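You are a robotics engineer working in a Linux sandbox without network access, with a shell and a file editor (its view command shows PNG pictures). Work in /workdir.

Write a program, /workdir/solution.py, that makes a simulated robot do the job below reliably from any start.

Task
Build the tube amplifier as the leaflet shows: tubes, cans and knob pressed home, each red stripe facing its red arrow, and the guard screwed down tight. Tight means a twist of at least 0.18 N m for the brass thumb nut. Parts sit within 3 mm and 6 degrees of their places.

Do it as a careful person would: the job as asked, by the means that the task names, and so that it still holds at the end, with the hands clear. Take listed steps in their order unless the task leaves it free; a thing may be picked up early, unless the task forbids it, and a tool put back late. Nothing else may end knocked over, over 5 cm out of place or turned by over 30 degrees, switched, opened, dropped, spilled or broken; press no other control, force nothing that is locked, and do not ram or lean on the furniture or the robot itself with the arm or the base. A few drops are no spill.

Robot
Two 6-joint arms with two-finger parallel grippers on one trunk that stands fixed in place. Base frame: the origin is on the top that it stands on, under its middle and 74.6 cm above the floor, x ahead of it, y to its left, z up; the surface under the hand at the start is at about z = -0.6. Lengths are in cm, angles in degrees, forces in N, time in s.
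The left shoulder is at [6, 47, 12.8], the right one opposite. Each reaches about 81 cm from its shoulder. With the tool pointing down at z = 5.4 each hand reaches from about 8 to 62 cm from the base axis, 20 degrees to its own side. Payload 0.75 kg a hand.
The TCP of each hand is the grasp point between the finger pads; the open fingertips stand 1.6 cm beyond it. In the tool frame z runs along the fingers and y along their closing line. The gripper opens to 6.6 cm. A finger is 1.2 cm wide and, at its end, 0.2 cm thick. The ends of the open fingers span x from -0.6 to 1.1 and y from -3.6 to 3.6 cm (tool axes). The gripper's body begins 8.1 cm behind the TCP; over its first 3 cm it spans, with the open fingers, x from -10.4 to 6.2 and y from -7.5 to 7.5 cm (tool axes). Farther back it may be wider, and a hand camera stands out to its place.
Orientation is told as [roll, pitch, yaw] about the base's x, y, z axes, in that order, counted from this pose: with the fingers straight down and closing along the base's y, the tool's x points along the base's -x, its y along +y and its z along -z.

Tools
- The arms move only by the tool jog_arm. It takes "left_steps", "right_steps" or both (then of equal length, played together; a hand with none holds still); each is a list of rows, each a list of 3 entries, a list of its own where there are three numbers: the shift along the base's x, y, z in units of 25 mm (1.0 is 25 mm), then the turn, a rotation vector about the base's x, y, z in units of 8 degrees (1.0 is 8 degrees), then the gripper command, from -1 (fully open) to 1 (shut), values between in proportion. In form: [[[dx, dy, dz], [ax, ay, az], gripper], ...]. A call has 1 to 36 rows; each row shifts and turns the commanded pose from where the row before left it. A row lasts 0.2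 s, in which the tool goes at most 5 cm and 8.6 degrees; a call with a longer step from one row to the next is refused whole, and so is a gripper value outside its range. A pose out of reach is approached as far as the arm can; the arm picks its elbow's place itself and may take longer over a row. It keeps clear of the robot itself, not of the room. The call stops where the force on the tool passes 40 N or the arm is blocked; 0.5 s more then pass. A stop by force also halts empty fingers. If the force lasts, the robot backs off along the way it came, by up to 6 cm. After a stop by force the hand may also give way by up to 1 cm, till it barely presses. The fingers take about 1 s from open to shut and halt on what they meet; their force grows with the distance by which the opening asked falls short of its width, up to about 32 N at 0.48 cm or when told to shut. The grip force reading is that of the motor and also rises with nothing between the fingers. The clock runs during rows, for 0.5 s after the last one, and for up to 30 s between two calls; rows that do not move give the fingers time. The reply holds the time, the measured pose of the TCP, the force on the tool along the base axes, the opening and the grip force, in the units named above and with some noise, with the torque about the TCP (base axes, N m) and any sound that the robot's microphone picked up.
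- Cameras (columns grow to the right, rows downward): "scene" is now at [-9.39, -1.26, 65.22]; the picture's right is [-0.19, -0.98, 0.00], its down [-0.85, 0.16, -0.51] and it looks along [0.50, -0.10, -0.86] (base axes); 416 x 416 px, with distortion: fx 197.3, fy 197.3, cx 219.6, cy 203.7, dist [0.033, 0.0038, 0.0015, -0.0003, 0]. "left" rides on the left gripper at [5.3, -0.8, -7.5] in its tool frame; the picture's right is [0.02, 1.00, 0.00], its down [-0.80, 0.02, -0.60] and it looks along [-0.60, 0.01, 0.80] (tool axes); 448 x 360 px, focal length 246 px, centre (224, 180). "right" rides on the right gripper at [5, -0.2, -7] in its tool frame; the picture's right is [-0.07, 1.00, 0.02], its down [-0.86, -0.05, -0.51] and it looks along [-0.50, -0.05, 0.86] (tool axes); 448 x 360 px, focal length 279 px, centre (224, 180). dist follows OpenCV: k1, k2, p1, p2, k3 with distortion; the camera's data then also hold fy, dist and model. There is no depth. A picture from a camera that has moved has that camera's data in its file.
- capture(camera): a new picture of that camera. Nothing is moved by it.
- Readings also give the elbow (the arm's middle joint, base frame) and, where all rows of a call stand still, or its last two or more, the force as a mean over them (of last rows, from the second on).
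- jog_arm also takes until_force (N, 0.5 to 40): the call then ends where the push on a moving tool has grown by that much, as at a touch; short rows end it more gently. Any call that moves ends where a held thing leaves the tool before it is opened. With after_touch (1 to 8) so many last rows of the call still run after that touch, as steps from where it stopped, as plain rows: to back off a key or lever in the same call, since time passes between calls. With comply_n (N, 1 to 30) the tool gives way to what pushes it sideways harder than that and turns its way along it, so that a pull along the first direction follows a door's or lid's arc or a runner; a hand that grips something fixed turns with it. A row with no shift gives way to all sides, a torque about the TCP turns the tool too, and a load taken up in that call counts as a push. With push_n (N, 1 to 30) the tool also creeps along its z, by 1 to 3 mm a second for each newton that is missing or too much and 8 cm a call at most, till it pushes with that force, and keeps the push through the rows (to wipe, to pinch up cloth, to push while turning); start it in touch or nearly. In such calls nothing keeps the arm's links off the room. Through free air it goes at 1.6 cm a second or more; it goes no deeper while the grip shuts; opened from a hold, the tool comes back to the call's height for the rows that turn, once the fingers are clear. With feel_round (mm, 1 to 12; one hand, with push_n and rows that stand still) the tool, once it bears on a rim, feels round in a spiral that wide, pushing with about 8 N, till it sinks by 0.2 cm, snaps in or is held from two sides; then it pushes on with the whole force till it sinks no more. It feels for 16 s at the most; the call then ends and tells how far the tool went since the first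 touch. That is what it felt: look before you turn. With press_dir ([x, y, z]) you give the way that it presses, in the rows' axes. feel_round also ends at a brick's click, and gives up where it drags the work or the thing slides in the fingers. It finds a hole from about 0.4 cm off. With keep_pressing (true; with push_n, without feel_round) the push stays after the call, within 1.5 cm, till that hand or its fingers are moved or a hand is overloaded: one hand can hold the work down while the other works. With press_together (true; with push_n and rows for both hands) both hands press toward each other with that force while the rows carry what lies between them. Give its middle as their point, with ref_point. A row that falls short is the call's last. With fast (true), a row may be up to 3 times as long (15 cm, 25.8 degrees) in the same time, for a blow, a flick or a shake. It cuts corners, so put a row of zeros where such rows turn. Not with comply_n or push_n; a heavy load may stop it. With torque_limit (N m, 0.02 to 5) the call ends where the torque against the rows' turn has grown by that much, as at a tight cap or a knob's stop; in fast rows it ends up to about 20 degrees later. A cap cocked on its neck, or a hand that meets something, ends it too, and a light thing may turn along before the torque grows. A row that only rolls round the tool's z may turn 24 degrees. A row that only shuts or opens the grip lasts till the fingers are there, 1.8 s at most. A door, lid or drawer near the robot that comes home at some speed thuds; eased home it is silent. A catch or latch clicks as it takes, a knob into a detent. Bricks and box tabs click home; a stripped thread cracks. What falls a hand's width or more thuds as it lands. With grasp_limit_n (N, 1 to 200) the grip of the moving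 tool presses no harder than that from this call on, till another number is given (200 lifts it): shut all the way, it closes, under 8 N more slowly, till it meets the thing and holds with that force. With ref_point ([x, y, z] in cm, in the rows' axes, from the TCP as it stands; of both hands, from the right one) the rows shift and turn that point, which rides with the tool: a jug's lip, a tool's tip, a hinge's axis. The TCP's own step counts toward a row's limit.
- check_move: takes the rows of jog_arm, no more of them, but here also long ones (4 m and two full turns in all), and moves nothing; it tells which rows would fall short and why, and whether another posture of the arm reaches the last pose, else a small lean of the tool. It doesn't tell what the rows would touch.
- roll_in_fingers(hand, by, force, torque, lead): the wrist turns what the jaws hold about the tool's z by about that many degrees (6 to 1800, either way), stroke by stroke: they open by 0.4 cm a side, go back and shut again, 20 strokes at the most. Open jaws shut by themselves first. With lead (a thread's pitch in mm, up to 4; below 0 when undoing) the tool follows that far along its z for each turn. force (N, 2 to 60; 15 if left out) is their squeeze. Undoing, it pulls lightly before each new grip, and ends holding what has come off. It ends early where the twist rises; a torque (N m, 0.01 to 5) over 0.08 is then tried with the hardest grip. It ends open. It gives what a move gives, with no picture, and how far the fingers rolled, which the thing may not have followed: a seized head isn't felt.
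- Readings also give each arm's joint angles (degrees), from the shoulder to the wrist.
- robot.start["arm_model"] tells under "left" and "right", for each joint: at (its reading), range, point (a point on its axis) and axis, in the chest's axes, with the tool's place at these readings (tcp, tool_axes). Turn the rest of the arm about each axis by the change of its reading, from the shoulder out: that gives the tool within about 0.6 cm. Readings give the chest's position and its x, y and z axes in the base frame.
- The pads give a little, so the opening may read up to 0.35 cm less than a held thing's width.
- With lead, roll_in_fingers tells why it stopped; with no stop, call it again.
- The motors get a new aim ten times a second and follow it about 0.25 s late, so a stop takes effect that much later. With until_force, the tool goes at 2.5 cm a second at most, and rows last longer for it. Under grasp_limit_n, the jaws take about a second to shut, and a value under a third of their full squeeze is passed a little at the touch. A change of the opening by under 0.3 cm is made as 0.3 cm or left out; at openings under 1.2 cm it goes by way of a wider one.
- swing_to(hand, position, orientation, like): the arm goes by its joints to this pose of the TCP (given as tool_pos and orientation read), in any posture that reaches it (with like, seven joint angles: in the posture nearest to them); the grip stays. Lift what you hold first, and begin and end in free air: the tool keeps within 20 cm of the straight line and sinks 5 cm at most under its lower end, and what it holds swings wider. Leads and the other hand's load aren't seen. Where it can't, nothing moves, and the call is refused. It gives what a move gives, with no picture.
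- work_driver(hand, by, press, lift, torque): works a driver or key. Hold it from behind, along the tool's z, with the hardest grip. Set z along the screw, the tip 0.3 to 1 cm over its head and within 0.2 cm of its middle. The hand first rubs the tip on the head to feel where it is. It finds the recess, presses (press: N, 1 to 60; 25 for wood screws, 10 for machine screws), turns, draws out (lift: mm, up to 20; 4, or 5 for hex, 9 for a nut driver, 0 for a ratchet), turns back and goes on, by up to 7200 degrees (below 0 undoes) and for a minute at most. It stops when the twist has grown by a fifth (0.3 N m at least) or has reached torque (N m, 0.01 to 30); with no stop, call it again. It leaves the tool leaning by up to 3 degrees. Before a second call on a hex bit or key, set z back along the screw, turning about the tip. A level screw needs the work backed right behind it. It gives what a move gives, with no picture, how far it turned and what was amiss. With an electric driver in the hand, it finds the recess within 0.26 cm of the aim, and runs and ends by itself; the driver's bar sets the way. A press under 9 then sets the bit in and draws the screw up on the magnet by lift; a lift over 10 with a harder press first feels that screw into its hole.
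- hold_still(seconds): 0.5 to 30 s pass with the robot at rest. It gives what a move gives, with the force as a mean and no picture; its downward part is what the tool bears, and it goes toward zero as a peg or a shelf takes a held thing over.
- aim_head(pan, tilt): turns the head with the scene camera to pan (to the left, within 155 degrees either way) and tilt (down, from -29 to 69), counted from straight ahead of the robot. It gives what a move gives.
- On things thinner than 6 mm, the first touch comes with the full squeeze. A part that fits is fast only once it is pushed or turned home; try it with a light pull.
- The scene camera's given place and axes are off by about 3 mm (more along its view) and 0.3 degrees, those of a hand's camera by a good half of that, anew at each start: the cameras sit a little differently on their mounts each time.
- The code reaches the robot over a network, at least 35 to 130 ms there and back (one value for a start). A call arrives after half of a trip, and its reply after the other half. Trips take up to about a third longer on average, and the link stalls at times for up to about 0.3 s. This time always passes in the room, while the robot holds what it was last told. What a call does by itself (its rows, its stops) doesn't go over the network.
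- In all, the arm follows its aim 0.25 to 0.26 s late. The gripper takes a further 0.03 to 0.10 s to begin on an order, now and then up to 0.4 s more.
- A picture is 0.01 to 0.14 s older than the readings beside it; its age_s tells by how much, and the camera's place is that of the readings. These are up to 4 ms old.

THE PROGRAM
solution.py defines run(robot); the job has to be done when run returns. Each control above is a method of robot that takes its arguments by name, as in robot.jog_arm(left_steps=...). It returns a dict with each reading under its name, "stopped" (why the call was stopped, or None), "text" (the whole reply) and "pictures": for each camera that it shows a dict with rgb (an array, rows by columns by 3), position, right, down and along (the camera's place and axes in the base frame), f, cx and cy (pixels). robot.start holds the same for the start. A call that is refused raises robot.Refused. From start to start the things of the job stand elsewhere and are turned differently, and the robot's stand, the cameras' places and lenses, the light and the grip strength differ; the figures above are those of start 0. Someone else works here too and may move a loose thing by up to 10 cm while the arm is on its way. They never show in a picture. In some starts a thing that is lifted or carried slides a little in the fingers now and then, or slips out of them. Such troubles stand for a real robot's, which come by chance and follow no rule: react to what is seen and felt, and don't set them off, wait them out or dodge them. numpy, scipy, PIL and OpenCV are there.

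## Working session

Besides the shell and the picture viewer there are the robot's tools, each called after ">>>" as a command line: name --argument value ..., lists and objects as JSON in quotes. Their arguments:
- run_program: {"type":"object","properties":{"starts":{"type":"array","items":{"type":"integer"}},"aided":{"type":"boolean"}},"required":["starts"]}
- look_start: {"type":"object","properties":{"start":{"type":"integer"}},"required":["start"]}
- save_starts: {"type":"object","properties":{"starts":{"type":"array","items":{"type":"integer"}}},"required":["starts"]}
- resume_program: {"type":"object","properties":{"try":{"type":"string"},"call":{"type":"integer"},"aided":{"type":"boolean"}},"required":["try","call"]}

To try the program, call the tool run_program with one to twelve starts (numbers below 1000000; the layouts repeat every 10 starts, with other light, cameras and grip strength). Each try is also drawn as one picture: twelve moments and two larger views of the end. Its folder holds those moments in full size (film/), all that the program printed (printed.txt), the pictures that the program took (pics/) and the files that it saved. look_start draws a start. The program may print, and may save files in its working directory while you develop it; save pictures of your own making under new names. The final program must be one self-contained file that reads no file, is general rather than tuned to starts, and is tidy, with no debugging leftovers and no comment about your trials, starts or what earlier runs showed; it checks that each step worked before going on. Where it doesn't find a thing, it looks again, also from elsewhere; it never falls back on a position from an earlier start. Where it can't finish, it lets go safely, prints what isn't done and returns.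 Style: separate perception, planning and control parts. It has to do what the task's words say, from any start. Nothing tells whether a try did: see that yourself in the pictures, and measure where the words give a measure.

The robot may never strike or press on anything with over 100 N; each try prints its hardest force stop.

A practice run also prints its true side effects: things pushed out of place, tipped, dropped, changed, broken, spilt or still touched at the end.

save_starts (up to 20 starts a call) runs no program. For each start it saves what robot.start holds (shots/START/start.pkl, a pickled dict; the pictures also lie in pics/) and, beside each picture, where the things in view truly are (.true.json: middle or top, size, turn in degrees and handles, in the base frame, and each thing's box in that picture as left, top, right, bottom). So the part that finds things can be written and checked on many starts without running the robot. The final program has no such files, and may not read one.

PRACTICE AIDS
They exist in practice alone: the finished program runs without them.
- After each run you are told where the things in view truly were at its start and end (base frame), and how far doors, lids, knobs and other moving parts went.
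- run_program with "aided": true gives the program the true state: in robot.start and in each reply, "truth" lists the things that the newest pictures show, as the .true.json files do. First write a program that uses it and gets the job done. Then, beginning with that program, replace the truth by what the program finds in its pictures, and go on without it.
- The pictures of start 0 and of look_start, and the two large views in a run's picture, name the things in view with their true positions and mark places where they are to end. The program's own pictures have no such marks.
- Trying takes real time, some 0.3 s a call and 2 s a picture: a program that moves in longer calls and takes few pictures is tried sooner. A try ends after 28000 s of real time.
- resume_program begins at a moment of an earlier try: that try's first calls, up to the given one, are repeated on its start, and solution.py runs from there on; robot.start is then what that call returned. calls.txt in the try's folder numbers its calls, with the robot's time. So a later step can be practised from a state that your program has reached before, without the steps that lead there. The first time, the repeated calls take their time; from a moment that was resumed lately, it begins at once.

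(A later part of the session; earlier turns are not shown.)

```bash
cd /workdir && cat src/60_control.py src/62_rig.py
```

```text
# ======================================================================================
# Control: moving the soft arms accurately
# ======================================================================================

class Arm:
    """Drives one arm along joint paths, making up for the sag and the friction of its joints."""

    STIFFNESS = np.radians([43.0, 265.0, 227.0, 10.6, 37.0, 10.4])     # N m for a degree
    FRICTION = np.array([0.13, 0.50, 0.37, 0.07, 0.16, 0.11])          # degrees
    FRICTION_BY_LOAD = np.array([0.0, 0.075, 0.0, 0.25, 0.2, 0.0])     # degrees for a N m
    SAG = np.array([0.0, 0.26, 0.25, 0.0, 0.04, 0.0])
    SAG_BY_LOAD = np.array([0.0, 0.184, 0.0, 0.52, 0.39, 0.0])
    DRAG = 4.0                                                         # N by which the shoulder's friction is in doubt
    LEEWAY = np.array([0.08, 0.0, 0.08, 0.2, 0.2, 0.3])                # degrees
    SHOULDER, ROLL = np.eye(6)[[1, 5]]
    FINGERS_DOWN = np.diag([-1.0, 1.0, -1.0])

    def __init__(self, robot, hand):
        self.robot, self.hand = robot, hand
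        self.kinematics = Kinematics(hand, robot.start)     # as calibrated
        self.nominal = Kinematics(hand, robot.start)        # as the robot itself reckons
        self.load = self.grip = None     # the part in the fingers, and the tool's pose in its frame
        self.snapped = False             # something has been heard to snap in
        self.read(robot.start)
        picture = robot.start["pictures"].get(hand) or robot.capture(camera=hand)["pictures"][hand]
        self.colour_gains = np.ones(3)
        self.given_mount = inverse(self.kinematics.tool(self.motors)) @ camera_pose(picture)
        self.mount = self.given_mount
        self.sense = np.zeros(6)         # the way in which each joint last moved
        self.course = self.q             # the joint angles last aimed at
        self.command = None              # the motors' present aim, while it is known exactly
        self.strain = None               # while the tool bears on something: how far the aim lies beyond them
        self.asked_opening = self.opening
        self.at_rest = True

    def read(self, reply):
        """Takes the motor angles that best agree with the rounded readings of joints and tool."""
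        motors = np.delete(np.array(reply[self.hand + "_joint angles"], float), 2)
        attitude = Rotation.from_euler("xyz", reply[self.hand + "_orientation"], degrees=True)
        tool = self.nominal.tool(motors)
        spin = attitude * Rotation.from_matrix(self.FINGERS_DOWN @ tool[:3, :3].T)
        weights = np.repeat([1 / 0.01, 1 / np.radians(0.03)], 3)
        errors = np.r_[reply[self.hand + "_tool_pos"] - origin(tool), spin.as_rotvec()] * weights
        rows = np.radians(self.nominal.jacobian(motors)) * weights[:, None]
        self.motors = motors + np.linalg.solve(rows.T @ rows + np.eye(6) / 0.03 ** 2, rows.T @ errors)
        self.opening = reply[self.hand + "_opening"]
        self.torque = np.array(reply[self.hand + "_ft_torque"])
        self.snapped |= "snap" in str(reply.get("heard"))
        self.hindrance = reply["stopped"] or ("out of reach" if "out of reach" in reply["text"] else "")
        if self.hindrance:
            self.command, self.strain, self.sense = None, None, np.zeros(6)
        self.reply = reply  #dev
        if self.load:
            self.load.pose = self.pose @ inverse(self.grip)
            if self.opening < 0.8:
                part, self.load = self.load, None
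                raise Setback(f"the {part.kind.name} has slipped from the {self.hand} hand", part)

    def hold(self, part):
        """Notes that the part, at its present pose, rides with the tool."""
        self.load, self.grip = part, inverse(part.pose) @ self.pose

    @property
    def q(self):
        return self.motors + self.kinematics.offset

    @property
    def pose(self):
        return self.kinematics.tool(self.q)

    def camera(self, q):
        return self.kinematics.tool(q) @ self.mount

    def aim(self, q, sense):
        """The motor aim under which joints that move in this sense come to rest at q."""
        load = self.kinematics.weight_torques(q)
        return (q - self.kinematics.offset - self.SAG - self.SAG_BY_LOAD * load
                + sense * (self.FRICTION + self.FRICTION_BY_LOAD * np.abs(load)))

    def rows(self, aims):
        poses = self.nominal.tool(aims)
        shifts = np.diff(origin(poses), axis=0) / 2.5
        turns = untwist(poses[1:] @ inverse(poses[:-1]))[:, 3:] / 8.0
        grip = float(np.clip(1 - 2 * self.asked_opening / FULL_OPENING, -1, 1))
        return [[a.tolist(), b.tolist(), grip] for a, b in zip(shifts, turns)]

    def admits(self, waypoints):
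        """Whether the robot finds the way through these joint waypoints clear of its own body."""
        path = self.paced(np.array([self.q, *waypoints]), 3.5)
        path = path[np.linspace(0, len(path) - 1, min(len(path), 30)).round().astype(int)]
        rows = self.rows(np.array([self.aim(self.q, self.sense), *self.aim(path, 0)]))
        return "would meet" not in self.robot.check_move(**{self.hand + "_steps": rows})["text"]

    def anchor(self):
        """Gives the motors their aim afresh, so that it is known exactly. Only then can one joint be
        turned far without stirring the others."""
        command = self.aim(self.q, self.sense)
        tool = self.nominal.tool(command)
        angles = Rotation.from_matrix(tool[:3, :3] @ self.FINGERS_DOWN).as_euler("xyz", degrees=True)
        self.read(self.robot.swing_to(hand=self.hand, position=origin(tool).tolist(), orientation=angles.tolist(),
                                      like=np.insert(command, 2, 0).tolist()))
        self.command = command

    def send(self, aims, **options):
        """Moves the motors' aim as from the first of these through the others. Returns False if the
        robot cut the move short."""
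        aims, rows = np.array(aims), []
        if self.command is not None:
            aims += self.command - aims[0]
            self.command = aims[-1]
        for step, spin, grip in self.rows(aims):
            pieces = int(max(norm(step) / 1.9, norm(spin) / 1.03)) + 1
            rows += [[np.divide(step, pieces).tolist(), np.divide(spin, pieces).tolist(), grip]] * pieces
        for first in range(0, len(rows), 36):
            reply = self.robot.jog_arm(**{self.hand + "_steps": rows[first:first + 36]}, **options)
            self.read(reply)
            if self.hindrance:
                return False
        return True

    def paced(self, knots, speed):
        """One set of joint angles for each row, easing in and out, at `speed` cm a row at most."""
        dense = np.concatenate([np.linspace(a, b, 24, endpoint=False) for a, b in zip(knots, knots[1:])]
                               + [knots[-1:]])
        poses = self.kinematics.tool(dense)
        steps = untwist(inverse(poses[:-1]) @ poses[1:])
        lengths = np.maximum.reduce([norm(steps[:, :3]), norm(steps[:, 3:]) / 1.8,
                                     np.abs(np.diff(dense, axis=0)).max(1) / 2.2])
        way = np.r_[0, np.cumsum(lengths + 1e-9)]
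        count = int(np.ceil(way[-1] / speed + (1.3 if way[-1] > speed / 2 else 0)))
        shares = np.minimum.reduce([np.ones(count), 0.6 * np.arange(1, count + 1), 0.37 * np.arange(count, 0, -1)])
        stations = np.cumsum(shares) / shares.sum() * way[-1]
        return np.column_stack([np.interp(stations, way, angles) for angles in dense.T])

    def follow(self, waypoints, speed=3.5, rest=0, strain=None, **options):
        """Goes through joint waypoints, then stays for `rest` rows.

        A move with a strain is one in touch with something: the motors' aim ends so far beyond the
        last waypoint, and the next move starts from that aim.
        """
        start, former = (self.q, np.zeros(6)) if self.strain is None else (self.course, self.strain)
        path = np.array([start, *self.paced(np.array([start, *waypoints]), speed)])
        senses = [self.sense]
        for change in np.diff(path, axis=0):
            senses.append(np.where(np.abs(change) > 0.004, np.sign(change), senses[-1]))
        strains = np.linspace(former, np.zeros(6) if strain is None else strain, len(path))
        aims = list(self.aim(path, np.array(senses)) + strains)
        self.sense, self.course, self.strain, self.at_rest = senses[-1], path[-1], strain, rest >= 3
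        return self.send(aims + aims[-1:] * rest, **options)

    @property
    def startled(self):
        """Whether the last move was cut short only because empty fingers lost touch with something."""
        return "left the tool" in str(self.hindrance)

    def glide(self, target, speed=1.0, rest=0):
        """Goes straight to a tool pose."""
        for _ in range(3):
            self.relax()
            step = untwist(inverse(self.pose) @ target)
            count = int(np.ceil(max(norm(step[:3]), norm(step[3:]) / 3) + 1e-6))
            path = self.kinematics.joints(self.pose @ twist(np.outer(np.arange(1, count + 1) / count, step)))
            if self.kinematics.slack(path).min() < -3 or np.abs(np.diff([self.q, *path], axis=0)).max() > 40:
                break
            if self.follow(path, speed, rest):
                return
            if not self.startled:
                break
        raise Setback(f"the {self.hand} arm could not go straight to its goal")

    def back_off(self):
        """Draws the tool back along its fingers, or lifts it where the joints do not allow that."""
        poses = self.pose @ shift(z=-np.arange(5.5, 2.9, -0.5))
        within = self.kinematics.slack(self.kinematics.joints(poses)) > -1
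        if within.any():
            self.glide(poses[np.argmax(within)], speed=1.2)
        else:
            self.rise(3.5)

    def lifted(self, q, height):
        """The joint angles at which the shoulder alone has raised the tool by the height."""
        return q + self.SHOULDER * height / np.radians(self.kinematics.jacobian(q)[2, 1])

    def above(self, tool, height):
        """The pose from which a dip by the height leads to a tool pose."""
        return self.kinematics.tool(self.lifted(self.kinematics.joints(tool), height))

    def rise(self, height):
        self.relax()
        self.follow([self.lifted(self.q, height)], 0.5, 2)

    def dip(self, travel, force, line=None):
        """Lowers the tool by the shoulder alone, step by step, till it has gone so far, bears down with
        the force, or something snaps in; it then goes on bearing down. Given the joint angles of a line
        to keep to, the other joints are steered there under the load, which is eased while they stray."""
        self.relax()
        start, floor = self.q, origin(self.pose)[2] - travel
        jacobian = self.kinematics.jacobian(start)
        give = -jacobian[2] / 100 / self.STIFFNESS     # degrees for a newton
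        stride = (self.lifted(start, -0.25) - start)[1] / give[1]
        aimed, push, astray, idle, stay, arrived = 0.0, 0.0, 0.0, None, np.zeros(6), travel < 0.1 or self.snapped
        trace = []  #dev
        top = self.pose  #dev
        for _ in range(32):
            if arrived and astray < 0.15:
                break
            step = 0.0 if arrived else min(stride + 0.3 * push, force - push + 1.0, 6.0 if line is None else 3.5)
            aimed += step * (np.clip((0.27 - astray) / 0.13, -1, 1) if push > 8 else 1)
            strain = (stay + 0.85 * give * push) * (1 - self.SHOULDER)
            if not self.follow([start + self.SHOULDER * give * aimed], 0.3, 2, strain):
                break
            went = (self.q - start)[1] / give[1]
            if idle is None and went > 0.2 * stride:
                idle = np.clip(aimed - went, -self.DRAG, self.DRAG)
            push = max(aimed - went - (self.DRAG if idle is None else idle), 0.0)
            arrived = arrived or origin(self.pose)[2] < floor + 0.1 or push >= force or self.snapped
            if line is not None and (push > 3 or arrived):
                miss = (line - self.q) * (1 - self.SHOULDER)
                stay = np.clip(stay + 0.7 * (miss - np.clip(miss, -self.LEEWAY, self.LEEWAY)), -2.5, 2.5)
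                astray = norm(jacobian[:2] @ np.radians(miss))
            trace.append(f"{push:.0f}:{100 * origin(top - self.pose)[2]:.0f}/{100 * astray:.0f}")  #dev
        log("    dip", *trace[-14:], "snap" * self.snapped, "i", idle and round(idle), np.round(self.reply[self.hand + "_force"]))  #dev

    def roll(self, angle, speed=4.4, **options):
        """Turns the last joint alone by an angle, clockwise as seen along the fingers. Returns False if
        the robot cut the turn short."""
        start, strain = (self.q, np.zeros(6)) if self.strain is None else (self.course, self.strain)
        return self.follow([start + self.ROLL * self.kinematics.side * angle], speed, 2, strain, **options)

    def twist(self):
        """What the last joint's turns have built up since the arm was last relaxed, in N m."""
        return 0.0 if self.strain is None else self.kinematics.side * (self.course - self.q)[5] * self.STIFFNESS[5]

    def relax(self):
        """Takes the aim back to where the tool is, so that it presses no more."""
        if self.strain is not None:
            aims = np.linspace(self.aim(self.course, self.sense) + self.strain, self.aim(self.q, 0), 4)
            self.sense, self.strain = np.zeros(6), None
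            self.send([*aims, aims[-1]])

    def settle(self, target, point=np.zeros(3), tolerance=0.05, tries=6):
        """Creeps till a point of the tool is within the tolerance of where the target pose has it."""
        for _ in range(tries):
            miss = apply(target, point) - apply(self.pose, point)
            lean = untwist(target @ inverse(self.pose))[3:]
            if norm(miss * [1, 1, 0.3]) < tolerance and norm(lean) < 0.5 + 4 * tolerance:
                return
            self.follow([self.q + self.nudge(miss, lean, apply(self.pose, point))], rest=3)

    def nudge(self, miss, lean, point):
        """A small change of the joints that corrects the tool, reversing as few of them as it can."""
        jacobian = self.kinematics.jacobian(self.q, point)
        weights = np.array([1, 1, 0.3, 0.12, 0.12, 0.12])
        rows = np.vstack([np.radians(jacobian[:3]), jacobian[3:]]) * weights[:, None]
        wanted = np.r_[miss, lean] * weights
        options = []
        for moving in itertools.product((0.0, 1.0), repeat=6):
            used = rows * moving
            change = np.linalg.solve(used.T @ used + 1e-3 * np.eye(6), used.T @ wanted)
            doubt = moving * (0.02 + 0.15 * self.FRICTION * (change * self.sense <= 0))
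            options.append((np.sum((used @ change - wanted) ** 2) + np.sum((rows * doubt) ** 2), change))
        return min(options, key=lambda option: option[0])[1]

    def set_opening(self, opening, **options):
        self.asked_opening = opening
        self.at_rest = True
        return self.send([self.motors] * 3, **options)

    def look(self):
        """A picture from the hand's camera, with the arm at rest."""
        if not self.at_rest:
            self.read(self.robot.hold_still(seconds=0.6))
            self.at_rest = True
        picture = self.robot.capture(camera=self.hand)["pictures"][self.hand]
        return View(picture, self.camera(self.q), self.colour_gains)
class Rig:
    """Both arms, moved clear of the work and of each other."""

    def __init__(self, robot):
        self.robot = robot
        self.arms = {hand: Arm(robot, hand) for hand in HANDS}
        self.world = None
        self.unexplored = []

    def other(self, arm):
        return next(other for other in self.arms.values() if other is not arm)

    def holder(self):
        return next((arm for arm in self.arms.values() if arm.load), None)

    def space(self, arm):
        other = self.other(arm)
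        solids = self.world.obstacles(arm.load) + self.unexplored + arm_solids(other.kinematics, other.q)
        load = arm.load and carry(inverse(arm.grip), self.world.balls_of(arm.load))
        return Space(arm.kinematics, solids, max(arm.opening, arm.asked_opening), load)

    def way_to(self, arm, goal):
        """Joint waypoints to the goal that are free and that the robot admits, or None."""
        space = self.space(arm)
        for stations in ([arm.q, goal], [arm.q, PARKED, goal]):
            legs = [space.route(start, end) for start, end in zip(stations, stations[1:])]
            if any(leg is None for leg in legs):
                break
            if arm.admits(np.concatenate(legs)):
                return np.concatenate(legs)
        return None

    def travel(self, arm, *goals):
        """Takes an arm to the first of these sets of joint angles to which there is a way."""
        arm.command = None
        for _ in range(3):
            way = next((way for goal in goals if (way := self.way_to(arm, goal)) is not None), None)
            if way is None:
                raise Setback(f"the {arm.hand} arm found no free way")
            arm.follow(way, rest=3)
            miss = untwist(inverse(arm.pose) @ arm.kinematics.tool(way[-1]))
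            if norm(miss[:3]) < 1.5 and norm(miss[3:]) < 4 and np.abs(arm.q - way[-1]).max() < 12:
                return
            if arm.hindrance not in ("", "out of reach") and not arm.startled:
                break
        raise Setback(f"the {arm.hand} arm was held up on its way")

    def reach(self, arm, tool):
        self.travel(arm, arm.kinematics.joints(tool))

    def park(self, arm):
        if np.abs(arm.q - PARKED).max() > 3:
            self.travel(arm, PARKED)
```

```bash
cd /workdir && cat src/52_grasps.py
```

```text
# ======================================================================================
# Planning: how a part gets from where it lies to its seat
# ======================================================================================

def grip_pose(point, lean, reach):
    """The tool in a part's frame, closing along y. It leans from above toward -x, and the
    fingertips reach so far beyond the point."""
    return shift_by(point) @ turn("y", 180 - lean) @ shift(-FINGER_MIDDLE, 0, reach - FINGER[0, 0])


def reach_within(depth, lean):
    """How far fingers that lean may reach if no corner of them is to go deeper than this."""
    return (depth - 0.6 * abs(np.sin(np.radians(lean)))) / np.cos(np.radians(lean))


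def grip_styles(kind, scale):
    """Ways to hold a part, apart from its symmetries: tool pose, width, how insecure the hold is,
    and how ill it suits the seating."""
    leans = np.array([-36, -26, -17, -9, 0, 9, 17, 26, 36])
    if kind is GUARD:
        return [(grip_pose([x, 0, 0.25], lean, reach), 2 * scale * GUARD.HALF_WIDTH, cost + (x / 7) ** 2,
                 (lean / 30) ** 2 + (x / 5) ** 2)
                for x in (-8, -4, 0, 4, 8) for lean in leans
                for reach, cost in ((1.0, 0.0), (reach_within(0.2, lean), 1.5 + abs(lean) / 6))]
    styles = []
    if kind.pins:
        top = max(z1 for z0, _, z1, _, _ in kind.bands() if z1 - z0 > 2)
        styles += [(top - 0.9, lean, 1.0, 0.0, (lean / 18) ** 2) for lean in leans]
        heights = [1.0, top - 0.9]
    elif kind is PILLAR:
        styles += [(9.5, lean, 1.0, 0.0, 1.0) for lean in leans]
        styles += [(height, side * lean, 1.1, 0.0, height / 9) for height in (3.5, 6.5)
                   for side in (-1, 1) for lean in (45, 60, 75)]
        heights = [7.5]
    else:
        middle = kind.length / 2
        styles += [(middle, end + lean, reach_within(scale * middle - 0.35, lean), abs(lean) / 60,
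                    np.inf if end else (lean / 18) ** 2) for end in (0, 180) for lean in leans]
        heights = [middle]
    for height, side in itertools.product(heights, (-90, 90)):
        depth = scale * kind.radius_at(height) - 0.3
        styles += [(height, side + lean, reach_within(depth, lean), 0.2 + abs(lean) / 60, np.inf)
                   for lean in (-32, -16, 0, 16, 32)]
        styles += [(height, side, 1.1, 0.0, np.inf), (height, side, 0.3, 1.2, np.inf)]
    return [(grip_pose(scale * height * Z, lean, reach), 2 * scale * kind.radius_at(height), cost, seating)
            for height, lean, reach, cost, seating in styles]


def shortfall(gaps, least, ample):
    """The cost of gaps: none where they are ample, boundless below the least."""
    return np.where(gaps < least, np.inf, np.clip((ample - gaps) / (ample - least), 0, 1) ** 2)


class Grips:
    """All the ways to hold one kind of part. Arrays have a row for each symmetry and a column
    for each style."""

    def __init__(self, kind, scale):
        body = [solid.scaled(scale) for solid in kind.solids()]
        styles = [style for style in grip_styles(kind, scale) if clearance(carry(style[0], PALM_BALLS), body) > 0.3]
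        poses, self.widths, self.costs, self.seating = map(np.array, zip(*styles))
        self.symmetries = sized(kind.symmetries(), scale)
        self.poses = self.symmetries[:, None] @ poses
        self.hand = hand_balls(self.widths.max() + 1.0)
        self.passing = np.array([self.passing_costs(pose).min(0) for pose in poses])

    def passing_costs(self, given):
        """What it costs the other hand to take over with each grip from the given one."""
        giver = carry(given, self.hand)
        gaps = []
        for poses in self.poses:
            taker = carry(poses, self.hand)
            apart = cdist(taker[..., :3].reshape(-1, 3), giver[:, :3]) - giver[:, 3]
            gaps.append((apart.min(1).reshape(len(poses), -1) - taker[..., 3]).min(1))
        crowding = shortfall(angle_between(axis_of(self.poses), axis_of(given)), 55, 90)
        return 2.0 + self.costs + crowding + 2 * shortfall(np.array(gaps), 0.25, 1.0)


Pick = namedtuple("Pick", "cost part arm grip opening")
Handover = namedtuple("Handover", "cost grip meeting")
Placing = namedtuple("Placing", "cost pose")
Turning = namedtuple("Turning", "cost arm way opening")


def cheapest(options):
    return min(options, key=lambda option: option.cost, default=Placing(np.inf, None))


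class Planner:
    """Chooses arms and grips by what they cost on the way to a seat."""

    BACK_OFF = shift(z=-5.5)
    SETTING_DOWN = 2.0
    # how much wider than a part the fingers come down, how far to its side, and the risk of that
    APPROACHES = ((2.0, 0.0, 0.0), (1.0, 0.0, 0.5), (0.5, 0.0, 1.5), (1.0, 0.5, 2.0), (1.0, -0.5, 2.0),
                  (0.6, 0.65, 3.0), (0.6, -0.65, 3.0))

    def __init__(self, arms, world):
        self.arms, self.world = arms, world
        self.known_grips = {}
        spins = twist(np.pad(Rotation.random(500, 0).as_rotvec(degrees=True), ((0, 0), (3, 0))))
        self.midair = (shift(*grid([20, 27, 34], [-14, 0, 14], [9, 13, 18, 26]))[:, None] @ spins).reshape(-1, 4, 4)

    def grips(self, kind):
        if kind not in self.known_grips:
            self.known_grips[kind] = Grips(kind, self.world.scale)
        return self.known_grips[kind]

    def way_costs(self, arm, stations, opening, solids, least, ample, slack=1.5):
        """What it costs the arm to pass through tool poses (first axis), by gaps and by joint limits."""
        q = arm.kinematics.joints(np.array(stations))
        costs = (shortfall(arm.kinematics.slack(q).min(0), slack, 14)
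                 + shortfall(-np.nan_to_num(np.ptp(q, axis=0)[..., 3]), -70, -25))
        usable = np.isfinite(costs)
        gaps = Space(arm.kinematics, solids, opening).gaps(q[:, usable], ample).min(0)
        costs[usable] += shortfall(gaps, least, ample) + 0.15 * effort(q[0, usable] - PARKED)
        return costs

    def seating_costs(self, arm, part, seat, grips, gap=0.1, slack=4.0):
        """What it costs the arm to seat the part when it holds it with each of these grips. The usual
        least gap and slack leave room for a grip that turns out a little otherwise."""
        tools = self.world.seat_pose(seat) @ grips
        stations = [shift(z=lift) @ tools for lift in np.linspace(0, seat.entry + 1.5, 3)] + [tools @ shift(z=-3)]
        opening = self.grips(part.kind).widths.max() + 0.8
        return 2 * self.way_costs(arm, stations, opening, self.world.obstacles(part), gap, 0.7, slack)

    def prospects(self, part, seat):
        """For each arm and grip, the least cost from holding the part so to having it seated."""
        grips = self.grips(part.kind)
        costs = {}
        for arm in self.arms:
            costs[arm] = grips.seating + self.seating_costs(arm, part, seat, grips.poses)
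            if not (part.kind.keyed and part.oriented):
                costs[arm][:] = costs[arm].min(0)
        for giver, taker in [self.arms, self.arms[::-1]] * 2:
            ahead = costs[taker].min(0)
            costs[giver] = np.minimum(costs[giver], (grips.passing + ahead).min(1))
            if part.kind.squat:
                from_above = np.where(np.isfinite(grips.seating), 0, np.inf)
                costs[giver] = np.minimum(costs[giver], from_above + self.SETTING_DOWN + (ahead + grips.costs).min())
        return costs

    def picks(self, part, prospects):
        """Ways to take hold of a part where it rests, the best one first."""
        grips, world = self.grips(part.kind), self.world
        yielding = [other for other in world.parts if other is not part and other.yields]
        firm, soft = world.obstacles(part, *yielding), [solid for other in yielding for solid in world.shape_of(other)]
        picks = []
        for (room, aside, risk), arm in itertools.product(self.APPROACHES, self.arms):
            if cheapest(picks).cost < risk + min(costs.min() for costs in prospects.values()):
                break
            opening, holds = grips.widths.max() + room, grips.poses @ shift(y=aside)
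            tools = part.pose @ holds
            stations = np.array([tools, tools @ shift(z=-1.5), tools @ self.BACK_OFF, shift(z=3) @ tools])
            tipping = 4 * np.maximum(np.abs(tools[..., 2, 1]) - 0.13, 0)
            cramped = np.maximum(18.5 - norm((apply(tools, -7 * Z) - arm.kinematics.shoulder)[..., :2]), 0)
            costs = self.way_costs(arm, stations, opening, firm, -0.12, 0.4)
            costs += prospects[arm] + grips.costs + tipping + 1.5 * cramped + risk
            for index in map(tuple, np.argwhere(costs < costs.min() + 6)):
                brushing = 0.5 - clearance(carry(stations[:2, *index], hand_balls(opening)), soft, 0.5).min()
                picks.append(Pick(costs[index] + 4 * brushing, part, arm, holds[index], opening))
        return sorted(picks, key=lambda pick: pick.cost)

    def seatings(self, arm, seat):
        """The poses in its seat into which the arm can bring what it holds, however it is turned there."""
        part, grips = arm.load, self.grips(arm.load.kind)
        misfits = untwist((inverse(grips.poses) @ arm.grip).reshape(-1, 4, 4)) / [1, 1, 1, 12, 12, 12]
        style = np.argmin(norm(misfits)) % len(grips.costs)
        costs = grips.seating[style] + self.seating_costs(arm, part, seat, grips.symmetries @ arm.grip, -0.15, -1.0)
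        return [Placing(*entry) for entry in zip(costs, self.world.seat_pose(seat) @ grips.symmetries)]

    def seating(self, arm, seat):
        """The best pose in its seat for what the arm holds. The first one has the stripe at the arrow."""
        return cheapest(self.seatings(arm, seat)[:1 if arm.load.oriented else None])

    def pressing(self, part):
        """The best arm and pose for pressing on a part in its seat. A tube's dome is taken between the
        fingertips; on a flat top their lowest corners bear, on a line through its middle."""
        domed = bool(part.kind.wires)
        top, opening = self.world.scale * (part.kind.length - 0.15 * domed) * Z, 0.8 if domed else 1.3
        holds = np.concatenate([turn("z", np.arange(0, 360, 15)) @ grip_pose(top, lean, 0)
                                @ shift(-0.1 - (0 if domed else 0.5 * np.sign(lean))) for lean in range(-30, 31, 5)])
        stations = [self.world.seat_pose(part.seat) @ holds @ shift(z=-back) for back in (0, 1.5, 3.5)]
        options = []
        for arm in self.arms:
            outward = unit((origin(part.pose) - arm.kinematics.shoulder) * [1, 1, 0])
            costs = (2 * self.way_costs(arm, stations, opening, self.world.obstacles(part), 0.1, 0.7)
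                     + (angle_between(axis_of(stations[0]), -Z) / 18) ** 2 + 0.4 * (stations[0][:, :3, 1] @ outward) ** 2)
            options.append(Pick(costs.min(), part, arm, holds[np.argmin(costs)], opening))
        return cheapest(options)

    def roomier_side(self, arm, tool, offset):
        """The offset or its opposite: the one by which the hand has more room to be moved aside."""
        q = arm.kinematics.joints(shift_by([offset, -offset]) @ tool)
        gaps = Space(arm.kinematics, self.world.obstacles(arm.load), arm.opening).gaps(np.nan_to_num(q), 1.0)
        return (offset, -offset)[np.argmax(np.minimum(gaps, arm.kinematics.slack(q) / 5))]

    def stroke(self, part, arm, q, opening):
        """The longest clockwise turn of the wrist round a part for which there is room and in which the
        pads stay nearly upright: its joint angles on the way."""
        way = np.tile(q, (65, 1))
        way[:, 5] = arm.kinematics.offset[5] + arm.kinematics.side * np.linspace(-160, 160, len(way))
        tools = arm.kinematics.tool(way)
        skew = np.abs(angle_between(tools[:, :3, 1], Z) - 90)
        free = Space(arm.kinematics, self.world.obstacles(part), opening).gaps(way, 0.3) > 0.1
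        free &= (skew < max(5, 0.45 * skew.max())) & (np.arange(len(way)) < 60)
        runs = np.split(np.arange(len(way)), np.flatnonzero(~free))
        return way[max((run[free[run]] for run in runs), key=len)[-55:]]

    def turning(self, part):
        """The arm and grip, as upright as can be, with which the wrist turns a part in its seat."""
        opening, top = self.grips(part.kind).widths.max() + 0.9, self.world.scale * part.kind.length
        places = shift(*grid([0, -0.2, 0.2], [0, -0.2, 0.2], [0, 0.8])) @ self.world.seat_pose(part.seat)
        for lean in np.arange(0, 25, 1.5):
            depth = 1.0 - 0.012 * lean
            holds = (shift(z=top - depth / 2) @ turn("z", np.arange(0, 360, 15)) @ turn("y", 180 - lean)
                     @ shift(z=depth / 2 - FINGER[0, 0]))
            options = []
            for arm in self.arms:
                q = arm.kinematics.joints(places[:, None] @ holds)
                slack = arm.kinematics.slack(q * (1 - Arm.ROLL)).min(0)
                way = self.stroke(part, arm, q[0, np.argmax(slack)], opening) if slack.max() > -0.3 else []
                if len(way) > 8:
                    options.append(Turning(-slack.max(), arm, way, opening))
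            if options:
                return cheapest(options)
        raise Setback(f"no hand can turn the {part.kind.name}")

    def resting_places(self, arm):
        """Poses on free, level ground at which the arm can leave what it holds, the best one first."""
        part, world = arm.load, self.world
        symmetries = self.grips(part.kind).symmetries
        attitudes = np.concatenate([sized(poses[0], world.scale) @ symmetries for _, poses in part.kind.attitudes()])
        attitude = attitudes[np.argmin(axis_of(attitudes @ arm.grip)[:, 2])]
        body = landmarks(part.kind, world.scale, attitude)
        if part.kind is GUARD:
            attitude = shift(z=-body[:, 2].min()) @ attitude
        spots = free_spots(world, (29, 0), (12, 44), [part], 2.0)
        poses = shift_by(spots)[:, None] @ turn("z", np.arange(0, 360, 30)) @ attitude
        rim = apply(poses @ inverse(attitude), body + unit(body - body[0]))
        level = np.abs(world.ground(rim) - spots[:, None, None, 2]).max(-1) < 0.1
        poses = poses[level]
        room = clearance(carry(poses, world.balls_of(part)), STAND + world.fixtures()[2:] + world.shapes(part), 4.0)
        stations = [poses @ arm.grip, poses @ arm.grip @ self.BACK_OFF]
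        costs = (3 * shortfall(room, 0.5, 4.0)
                 + self.way_costs(arm, stations, arm.opening + 1.2, world.obstacles(part), -0.9, 0.3)
                 + np.max([norm(origin(poses) - other.kinematics.shoulder) for other in self.arms], 0) / 8)
        return [Placing(costs[k], poses[k]) for k in np.argsort(costs)[:np.isfinite(costs).sum()]]

    def setting_down(self, arm, prospects):
        """The best place to leave the held part for a new grip, by what it costs from there on."""
        part, held_at, options = arm.load, arm.load.pose, []
        for place in self.resting_places(arm):
            if len(options) < 3 and all(norm(origin(place.pose - other.pose)) > 5 for other in options):
                part.pose = place.pose
                options.append(Placing(self.SETTING_DOWN + cheapest(self.picks(part, prospects)).cost, place.pose))
        part.pose = held_at
        return cheapest(options)

    def meeting(self, giver, taker, grip):
        """The cheapest pose of the part, low over the open table, at which both hands can hold it."""
        part = giver.load
        poses = self.midair @ shift_by(-origin(grip))
        costs = origin(poses @ grip)[:, 2] / 12
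        holds = ((giver, giver.grip), (taker, grip))
        for arm, hold in holds:
            q = arm.kinematics.joints(poses @ hold)
            costs += shortfall(arm.kinematics.slack(q), 6, 25) + 0.4 * effort(np.nan_to_num(q - PARKED))
        order = np.argsort(costs)[:min(np.isfinite(costs).sum(), 700)]
        poses, costs = poses[order], costs[order]
        solids = self.world.obstacles(part)
        for arm, hold in holds:
            costs += self.way_costs(arm, [poses @ hold, poses @ hold @ self.BACK_OFF], 5.0, solids, 1.7, 3.0)
        return cheapest(map(Placing, costs + self.holding_costs(giver, poses), poses))

    def holding_costs(self, arm, poses):
        """How ill poses suit the held part, by its room and by what its hand's camera has behind it."""
        part, world = arm.load, self.world
        middles = apply(poses, landmarks(part.kind, world.scale, np.eye(4))[0])
        return (shortfall(clearance(carry(poses, world.balls_of(part)), world.obstacles(part)), 2.0, 3.0)
                + 0.7 * world.clutter(middles, unit(origin(poses @ arm.grip @ arm.mount) - middles)))

    def showing(self, arm, sides):
        """The best pose in which to show the held part to the other hand's camera. One of the
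        sides, given in the tool's frame, is to face upward before a plain backdrop."""
        part, world = arm.load, self.world
        poses = self.midair @ shift_by(-landmarks(part.kind, world.scale, np.eye(4))[0])
        q = arm.kinematics.joints(poses @ arm.grip)
        watcher = next(other for other in self.arms if other is not arm)
        options = []
        for side in sides:
            ways = (poses @ arm.grip)[:, :3, :3] @ side
            usable = (ways[:, 2] > 0.5) & (arm.kinematics.slack(q) > 5)
            middles, ways, shown = origin(self.midair[usable]), ways[usable], poses[usable]
            costs = (self.way_costs(arm, [shown @ arm.grip], arm.opening, world.obstacles(part), 1.7, 3.0)
                     + self.holding_costs(arm, shown) + 1.5 * world.clutter(middles, ways) + middles[:, 2] / 12
                     + 0.3 * effort(q[usable] - arm.q) - 0.5 * dot(ways, unit(watcher.kinematics.shoulder - middles)))
            options += map(Placing, costs, shown)
        return cheapest(options)

    def handover(self, giver, taker, prospects):
        """The best way to pass the part on."""
        grips = self.grips(giver.load.kind)
        costs = (grips.passing_costs(giver.grip) + prospects[taker]).ravel()
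        options = []
        for index in np.argsort(costs)[:min(np.isfinite(costs).sum(), 40)]:
            grip = grips.poses.reshape(-1, 4, 4)[index]
            extra, meeting = self.meeting(giver, taker, grip)
            if np.isfinite(extra):
                options.append(Handover(costs[index] + 0.3 * extra, grip, meeting))
            if len(options) == 5:
                break
        return cheapest(options)


class HoleSearch:
    """Where to feel for a hole next, counted from where it is thought to be."""

    def __init__(self):
        self.spots = np.column_stack(grid(np.linspace(-0.5, 0.5, 21), np.linspace(-0.5, 0.5, 21), [0.0]))
        self.chances = (1 + (norm(self.spots) / 0.22) ** 2) ** -2
        self.hits = np.exp(-(cdist(self.spots, self.spots) / 0.14) ** 2)

    def next_offset(self):
        return shift_by(self.spots[np.argmax(self.hits @ self.chances)])

    def rule_out(self, touch):
        self.chances *= 1 - 0.9 * np.exp(-(norm((self.spots - touch)[:, :2]) / 0.16) ** 2)
```

```bash
cd /workdir && cat src/30_vision.py src/35_calibration.py
```

```text
# ======================================================================================
# Perception: pictures and the fitting of shapes to their edges
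# ======================================================================================

def camera_pose(picture):
    pose = shift_by(picture["position"])
    axes = np.column_stack([picture["right"], picture["down"], picture["along"]])
    pose[:3, :3] = Rotation.from_matrix(axes).as_matrix()
    return pose


def sample(image, pixels):
    """Bilinear lookup at an array of (column, row) pairs; zero outside the image."""
    flat = pixels.reshape(-1, 2).astype(np.float32)
    padded = np.pad(flat, ((0, 1024 - len(flat) % 1024), (0, 0))).reshape(-1, 1024, 2)
    values = cv2.remap(image, padded, None, cv2.INTER_LINEAR)
    return values.reshape((-1,) + image.shape[2:])[:len(flat)].reshape(pixels.shape[:-1] + image.shape[2:])


class View:
    """A picture without distortion, its camera's pose, and which of its pixels show the work."""

    def __init__(self, picture, pose, gains=1.0):
        self.pose = pose
        self.focal = picture["f"]
        self.centre = np.array([picture["cx"], picture["cy"]]) - 0.5
        rgb = np.ascontiguousarray(picture["rgb"])
        if "dist" in picture:
            lens = np.array([[self.focal, 0, self.centre[0]],
                             [0, picture.get("fy", self.focal), self.centre[1]], [0, 0, 1]])
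            ideal = np.array([[self.focal, 0, self.centre[0]], [0, self.focal, self.centre[1]], [0, 0, 1]])
            maps = cv2.initUndistortRectifyMap(lens, np.asarray(picture["dist"], float), None, ideal,
                                               rgb.shape[1::-1], cv2.CV_32FC1)
            rgb = cv2.remap(rgb, *maps, cv2.INTER_CUBIC)
        self.rgb = rgb
        smooth = cv2.GaussianBlur(np.minimum(rgb * gains, 250 * np.min(gains)).astype(np.float32), (0, 0), 0.7)
        self.image = np.dstack([smooth, np.ptp(smooth, axis=2)])
        self.clear = np.zeros(rgb.shape[:2], np.uint8)
        self.clear[3:-3, 3:-3] = 1
        self.screens = []

    @property
    def eye(self):
        return origin(self.pose)

    def local(self, points):
        return (points - self.eye) @ self.pose[:3, :3]

    def pixels(self, points):
        local = self.local(points)
        return local[..., :2] / np.maximum(local[..., 2:], 0.1) * self.focal + self.centre

    def rays(self, pixels):
        flat = (pixels - self.centre) / self.focal
        return np.concatenate([flat, np.ones_like(flat[..., :1])], -1) @ self.pose[:3, :3].T

    def on_level(self, pixels, height):
        rays = self.rays(np.asarray(pixels, float))
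        return self.eye + rays * (height - self.eye[2]) / np.minimum(rays[..., 2:], -1e-3)

    def blank(self, corners, border):
        """Marks what the hull of these corners covers as not showing the work."""
        hull = cv2.convexHull(np.clip(self.pixels(corners), -5000, 5000).astype(np.int32))
        cv2.fillConvexPoly(self.clear, hull, 0)
        cv2.polylines(self.clear, [hull], True, 0, 2 * border + 1)

    def sees(self, points, screens=()):
        seen = sample(self.clear, self.pixels(points)) > 0
        for solid in (*self.screens, *screens):
            seen &= ~solid.hides(points, self.eye)
        return seen

    @lru_cache(maxsize=12)
    def slopes(self, blur):
        """How the picture, smoothed by `blur` pixels, changes to the right and downward."""
        smooth = cv2.GaussianBlur(self.image, (0, 0), blur)
        return [cv2.Sobel(smooth, cv2.CV_32F, *order, scale=np.hypot(blur, 1) / 8) * self.clear[..., None]
                for order in ((1, 0), (0, 1))]

    @lru_cache(maxsize=48)
    def presence(self, finish):
        """For each pixel, how surely it shows a small thing of this finish."""
        rgb = self.image[..., :3]
        backdrop = cv2.medianBlur(np.minimum(rgb[::4, ::4], 255).astype(np.uint8), 27)
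        unlike = norm(rgb - cv2.resize(backdrop, self.clear.shape[::-1]))
        shown = finish.chance(rgb) * np.tanh(cv2.GaussianBlur(unlike, (0, 0), 3) / 14) ** 2 * self.clear
        return cv2.GaussianBlur(shown, (0, 0), 2)

    def normals(self, pose, edges):
        """Pixels of the edges of a shape at one pose or many, and their outward unit normals."""
        pixels = self.pixels(apply(pose, edges.points))
        along = self.pixels(apply(pose, edges.points + 0.01 * edges.tangents)) - pixels
        out = self.pixels(apply(pose, edges.points + 0.01 * edges.outward)) - pixels
        normals = unit(along[..., ::-1] * [-1, 1])
        return pixels, normals * np.where(dot(normals, out) < 0, -1, 1)[..., None]


def visible_edges(shape, scale, pose, view, screens=()):
    """The edges of a shape that the view should show, in the shape's frame and at its scale."""
    edges = shape.edges(apply(inverse(pose), view.eye) / scale)
    edges = edges._replace(points=edges.points * scale)
    screens = [*screens, *(solid.scaled(scale).moved(pose).grown(0.15) for solid in shape.screens())]
    return choose(edges, view.sees(apply(pose, edges.points), screens))


def edge_strength(change, colour):
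    """How well changes of colour across edges agree with what is expected there."""
    return np.where(colour.any(-1), dot(change, colour), norm(change) / np.sqrt(3))


def nearest_edges(view, pixels, normals, colour, reach):
    """Offsets along the normals to the picture's edges, and the strengths of those edges."""
    steps = np.arange(-reach - 1, reach + 1.01, 0.5)
    profiles = sample(view.image, pixels[:, None] + steps[:, None] * normals[:, None])
    strength = edge_strength(profiles[:, 2:] - profiles[:, :-2], colour[:, None])
    before, here, after = strength[:, :-2], strength[:, 1:-1], strength[:, 2:]
    steps = steps[2:-2]
    peaks = np.where((here >= before) & (here > after), np.maximum(here, 0), 0)
    best = np.arange(len(pixels)), np.argmax(np.sqrt(peaks) * np.exp(-0.7 * (steps / reach) ** 2), 1)
    bend = np.minimum(before[best] - 2 * here[best] + after[best], -1e-6)
    return steps[best[1]] + 0.25 * np.clip((before[best] - after[best]) / bend, -1, 1), peaks[best]


def edge_scores(view, edges, poses, blur):
    """For each pose, the summed agreement of the edges with the picture smoothed by `blur` pixels.
    Agreement on one side of the shape alone does not count."""
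    scores = np.zeros(len(poses))
    for first in range(0, len(poses) if len(edges.points) else 0, 1000):
        pixels, normals = view.normals(poses[first:first + 1000], edges)
        right, down = (sample(slope, pixels) for slope in view.slopes(blur))
        across = right * normals[..., :1] + down * normals[..., 1:]
        along = down * normals[..., :1] - right * normals[..., 1:]
        agreement = np.tanh((edge_strength(across, edges.colour) - np.abs(edge_strength(along, edges.colour))) / 6)
        lopsided = ((agreement - agreement.mean(1, keepdims=True))[..., None] * normals).sum(1)
        scores[first:first + 1000] = agreement.sum(1) - norm(lopsided)
    return scores


# information: inverse covariance of the pose's twist from the pictures alone;
# support: the share of the expected edges that were found; count: how many were expected
Fit = namedtuple("Fit", "pose information support count")


def fit_shape(shape, scale, guess, views, spread, reaches=(6, 4, 3, 2), screens=(), start=None, pivot=np.eye(4)):
    """The pose near the guess at which the shape's edges lie on those of the pictures.

    `spread` is how far the guess may be off, along and about the axes of `pivot`, a pose in the shape.
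    """
    pose = guess if start is None else start
    prior = np.diag(1.0 / np.square(spread))
    for reach in reaches:
        rows, offsets, found = [], [], []
        for view in views:
            edges = visible_edges(shape, scale, pose, view, screens)
            pixels, normals = view.normals(pose, edges)
            offset, strength = nearest_edges(view, pixels, normals, edges.colour, reach)
            nudged = view.pixels(apply(pose @ pivot @ twist(1e-3 * np.eye(6)) @ inverse(pivot), edges.points))
            rows.append(dot(nudged - pixels, normals).T / 1e-3)
            offsets.append(offset)
            found.append(strength > 2.5)
        rows, offsets, found = map(np.concatenate, (rows, offsets, found))
        drift, step = untwist(inverse(guess @ pivot) @ pose @ pivot), np.zeros(6)
        for tolerance in reach * np.array([1.0, 0.6, 0.4, 0.25, 0.2]):
            weights = found / (1 + ((offsets - rows @ step) / tolerance) ** 2) / (2.5 * tolerance) ** 2
            information = rows.T @ (rows * weights[:, None])
            step = np.linalg.solve(information + prior, rows.T @ (weights * offsets) - prior @ drift)
        pose = pose @ pivot @ twist(step) @ inverse(pivot)
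    agreeing = found & (np.abs(offsets - rows @ step) < 0.8)
    return Fit(pose, information, agreeing.sum() / max(len(agreeing), 1), len(agreeing))


def colour_gains(view, scale, chassis):
    """The gains that make the transformer grey and give the top plate its usual brightness."""
    grey, plate = (np.median(sample(view.rgb, view.pixels(apply(chassis, scale * spots[:, :3]))), 0) + 1
                   for spots in (CHASSIS.GREY_SPOTS, CHASSIS.PATCHES[:24]))
    balance = np.clip(grey.mean() / grey * [1, 1.015, 0.98], 0.85, 1.15)
    return balance * 190 / np.mean(plate * balance)


def find_chassis_near(view, scale, guess, screens=()):
    """Fits the chassis in a view whose camera may be turned by several degrees."""
    edges = visible_edges(CHASSIS, scale, guess, view, screens)
    nod, pan, roll = grid(np.arange(-8, 8.1, 1.0), np.arange(-8, 8.1, 1.0), np.arange(-6, 6.1, 3.0))
    poses = view.pose @ turn("x", nod) @ turn("y", pan) @ turn("z", roll) @ inverse(view.pose) @ guess
    best = poses[np.argmax(edge_scores(view, choose(edges, slice(None, None, 2)), poses, 2.0))]
    return fit_shape(CHASSIS, scale, best, [view], [2, 2, 2, 4, 4, 4], (10, 7, 5, 3, 2, 2), screens)
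# ======================================================================================
# Perception: calibration of arms and hand cameras on the board and the chassis
# ======================================================================================

# seen: a shape at nominal size in the camera's frame;
# target: 0 for the board, then one number for each place at which the chassis has stood
Sighting = namedtuple("Sighting", "hand motors seen information target")


class Calibration:
    """Finds joint offsets, camera mounts, the tilt of the arms' feet, the kit's scale and its poses together."""

    # how far an arm may be off: joint offsets, then shift and turn of its foot and of its camera
    ARM_SPREAD = np.r_[[0.7, 0.7, 0.7, 3, 3, 3], [0.15, 0.15, 0.15, 0.35, 0.35, 0.01], [0.2] * 6]
    ENCODER_NOISE = 0.035

    def __init__(self, arms, world):
        self.arms, self.world = arms, world
        self.first_scale = world.scale
        self.guesses = [world.board, world.chassis]
        self.sightings = []
        self.state = np.zeros(2 * len(self.ARM_SPREAD) + 2 + 3 * len(self.guesses))

    def adopt(self, state):
        """Sets the arms and the world to this state; returns the targets' poses in it."""
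        for arm, values in zip(self.arms.values(), state[:36].reshape(2, -1)):
            arm.kinematics.offset, foot, mount = np.split(self.ARM_SPREAD * values, 3)
            arm.kinematics.foot = shift_by(arm.kinematics.shoulder) @ twist(foot)
            arm.mount = arm.given_mount @ twist(mount)
        self.world.scale = self.first_scale * (1 + 0.04 * state[36])
        x, y, yaw = state[38:].reshape(-1, 3).T
        poses = np.array(self.guesses) @ shift(2 * x, 2 * y) @ turn("z", 4 * yaw)
        poses[:, 2, 3] = self.guesses[0][2, 3] + state[37]
        poses[1:, 2, 3] += CHASSIS.HEIGHT * self.world.scale
        self.world.board = poses[0]
        self.world.move_chassis(poses[-1])
        return poses

    def add_place(self, chassis):
        """Notes that the chassis has been moved to about this pose."""
        self.guesses.append(chassis)
        self.state = np.r_[self.state, 0, 0, 0]
        self.adopt(self.state)

    def add(self, arm, motors, view, shape, fit):
        seen = inverse(view.pose) @ fit.pose
        seen[:3, 3] /= self.world.scale
        wobble = arm.kinematics.jacobian(motors, origin(fit.pose)) * self.ENCODER_NOISE
        back = fit.pose[:3, :3].T
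        wobble = np.vstack([back @ np.radians(wobble[:3]), back @ wobble[3:]])
        covariance = (np.linalg.inv(fit.information + 1e-3 * np.eye(6)) + wobble @ wobble.T
                      + np.diag(np.square([0.01, 0.01, 0.02, 0.05, 0.05, 0.02])))
        target = 0 if shape is BOARD else len(self.guesses) - 1
        self.sightings.append(Sighting(arm.hand, motors, seen, np.linalg.inv(covariance), target))

    def solve(self):
        roots = np.array([np.linalg.cholesky(s.information).T for s in self.sightings])
        motors = np.array([s.motors for s in self.sightings])
        hands = np.array([s.hand for s in self.sightings])

        def residuals(state):
            poses = self.adopt(state)
            seen = np.array([s.seen for s in self.sightings])
            seen[:, :3, 3] *= self.world.scale
            for hand, arm in self.arms.items():
                own = hands == hand
                seen[own] = arm.camera(motors[own] + arm.kinematics.offset) @ seen[own]
            errors = untwist(inverse(poses[[s.target for s in self.sightings]]) @ seen)
            return np.concatenate([(roots @ errors[..., None]).ravel(), state])

        self.state = least_squares(residuals, self.state, loss="soft_l1", f_scale=2.5, max_nfev=10).x
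        self.misfit = residuals(self.state)[:-len(self.state)].reshape(-1, 6)
```

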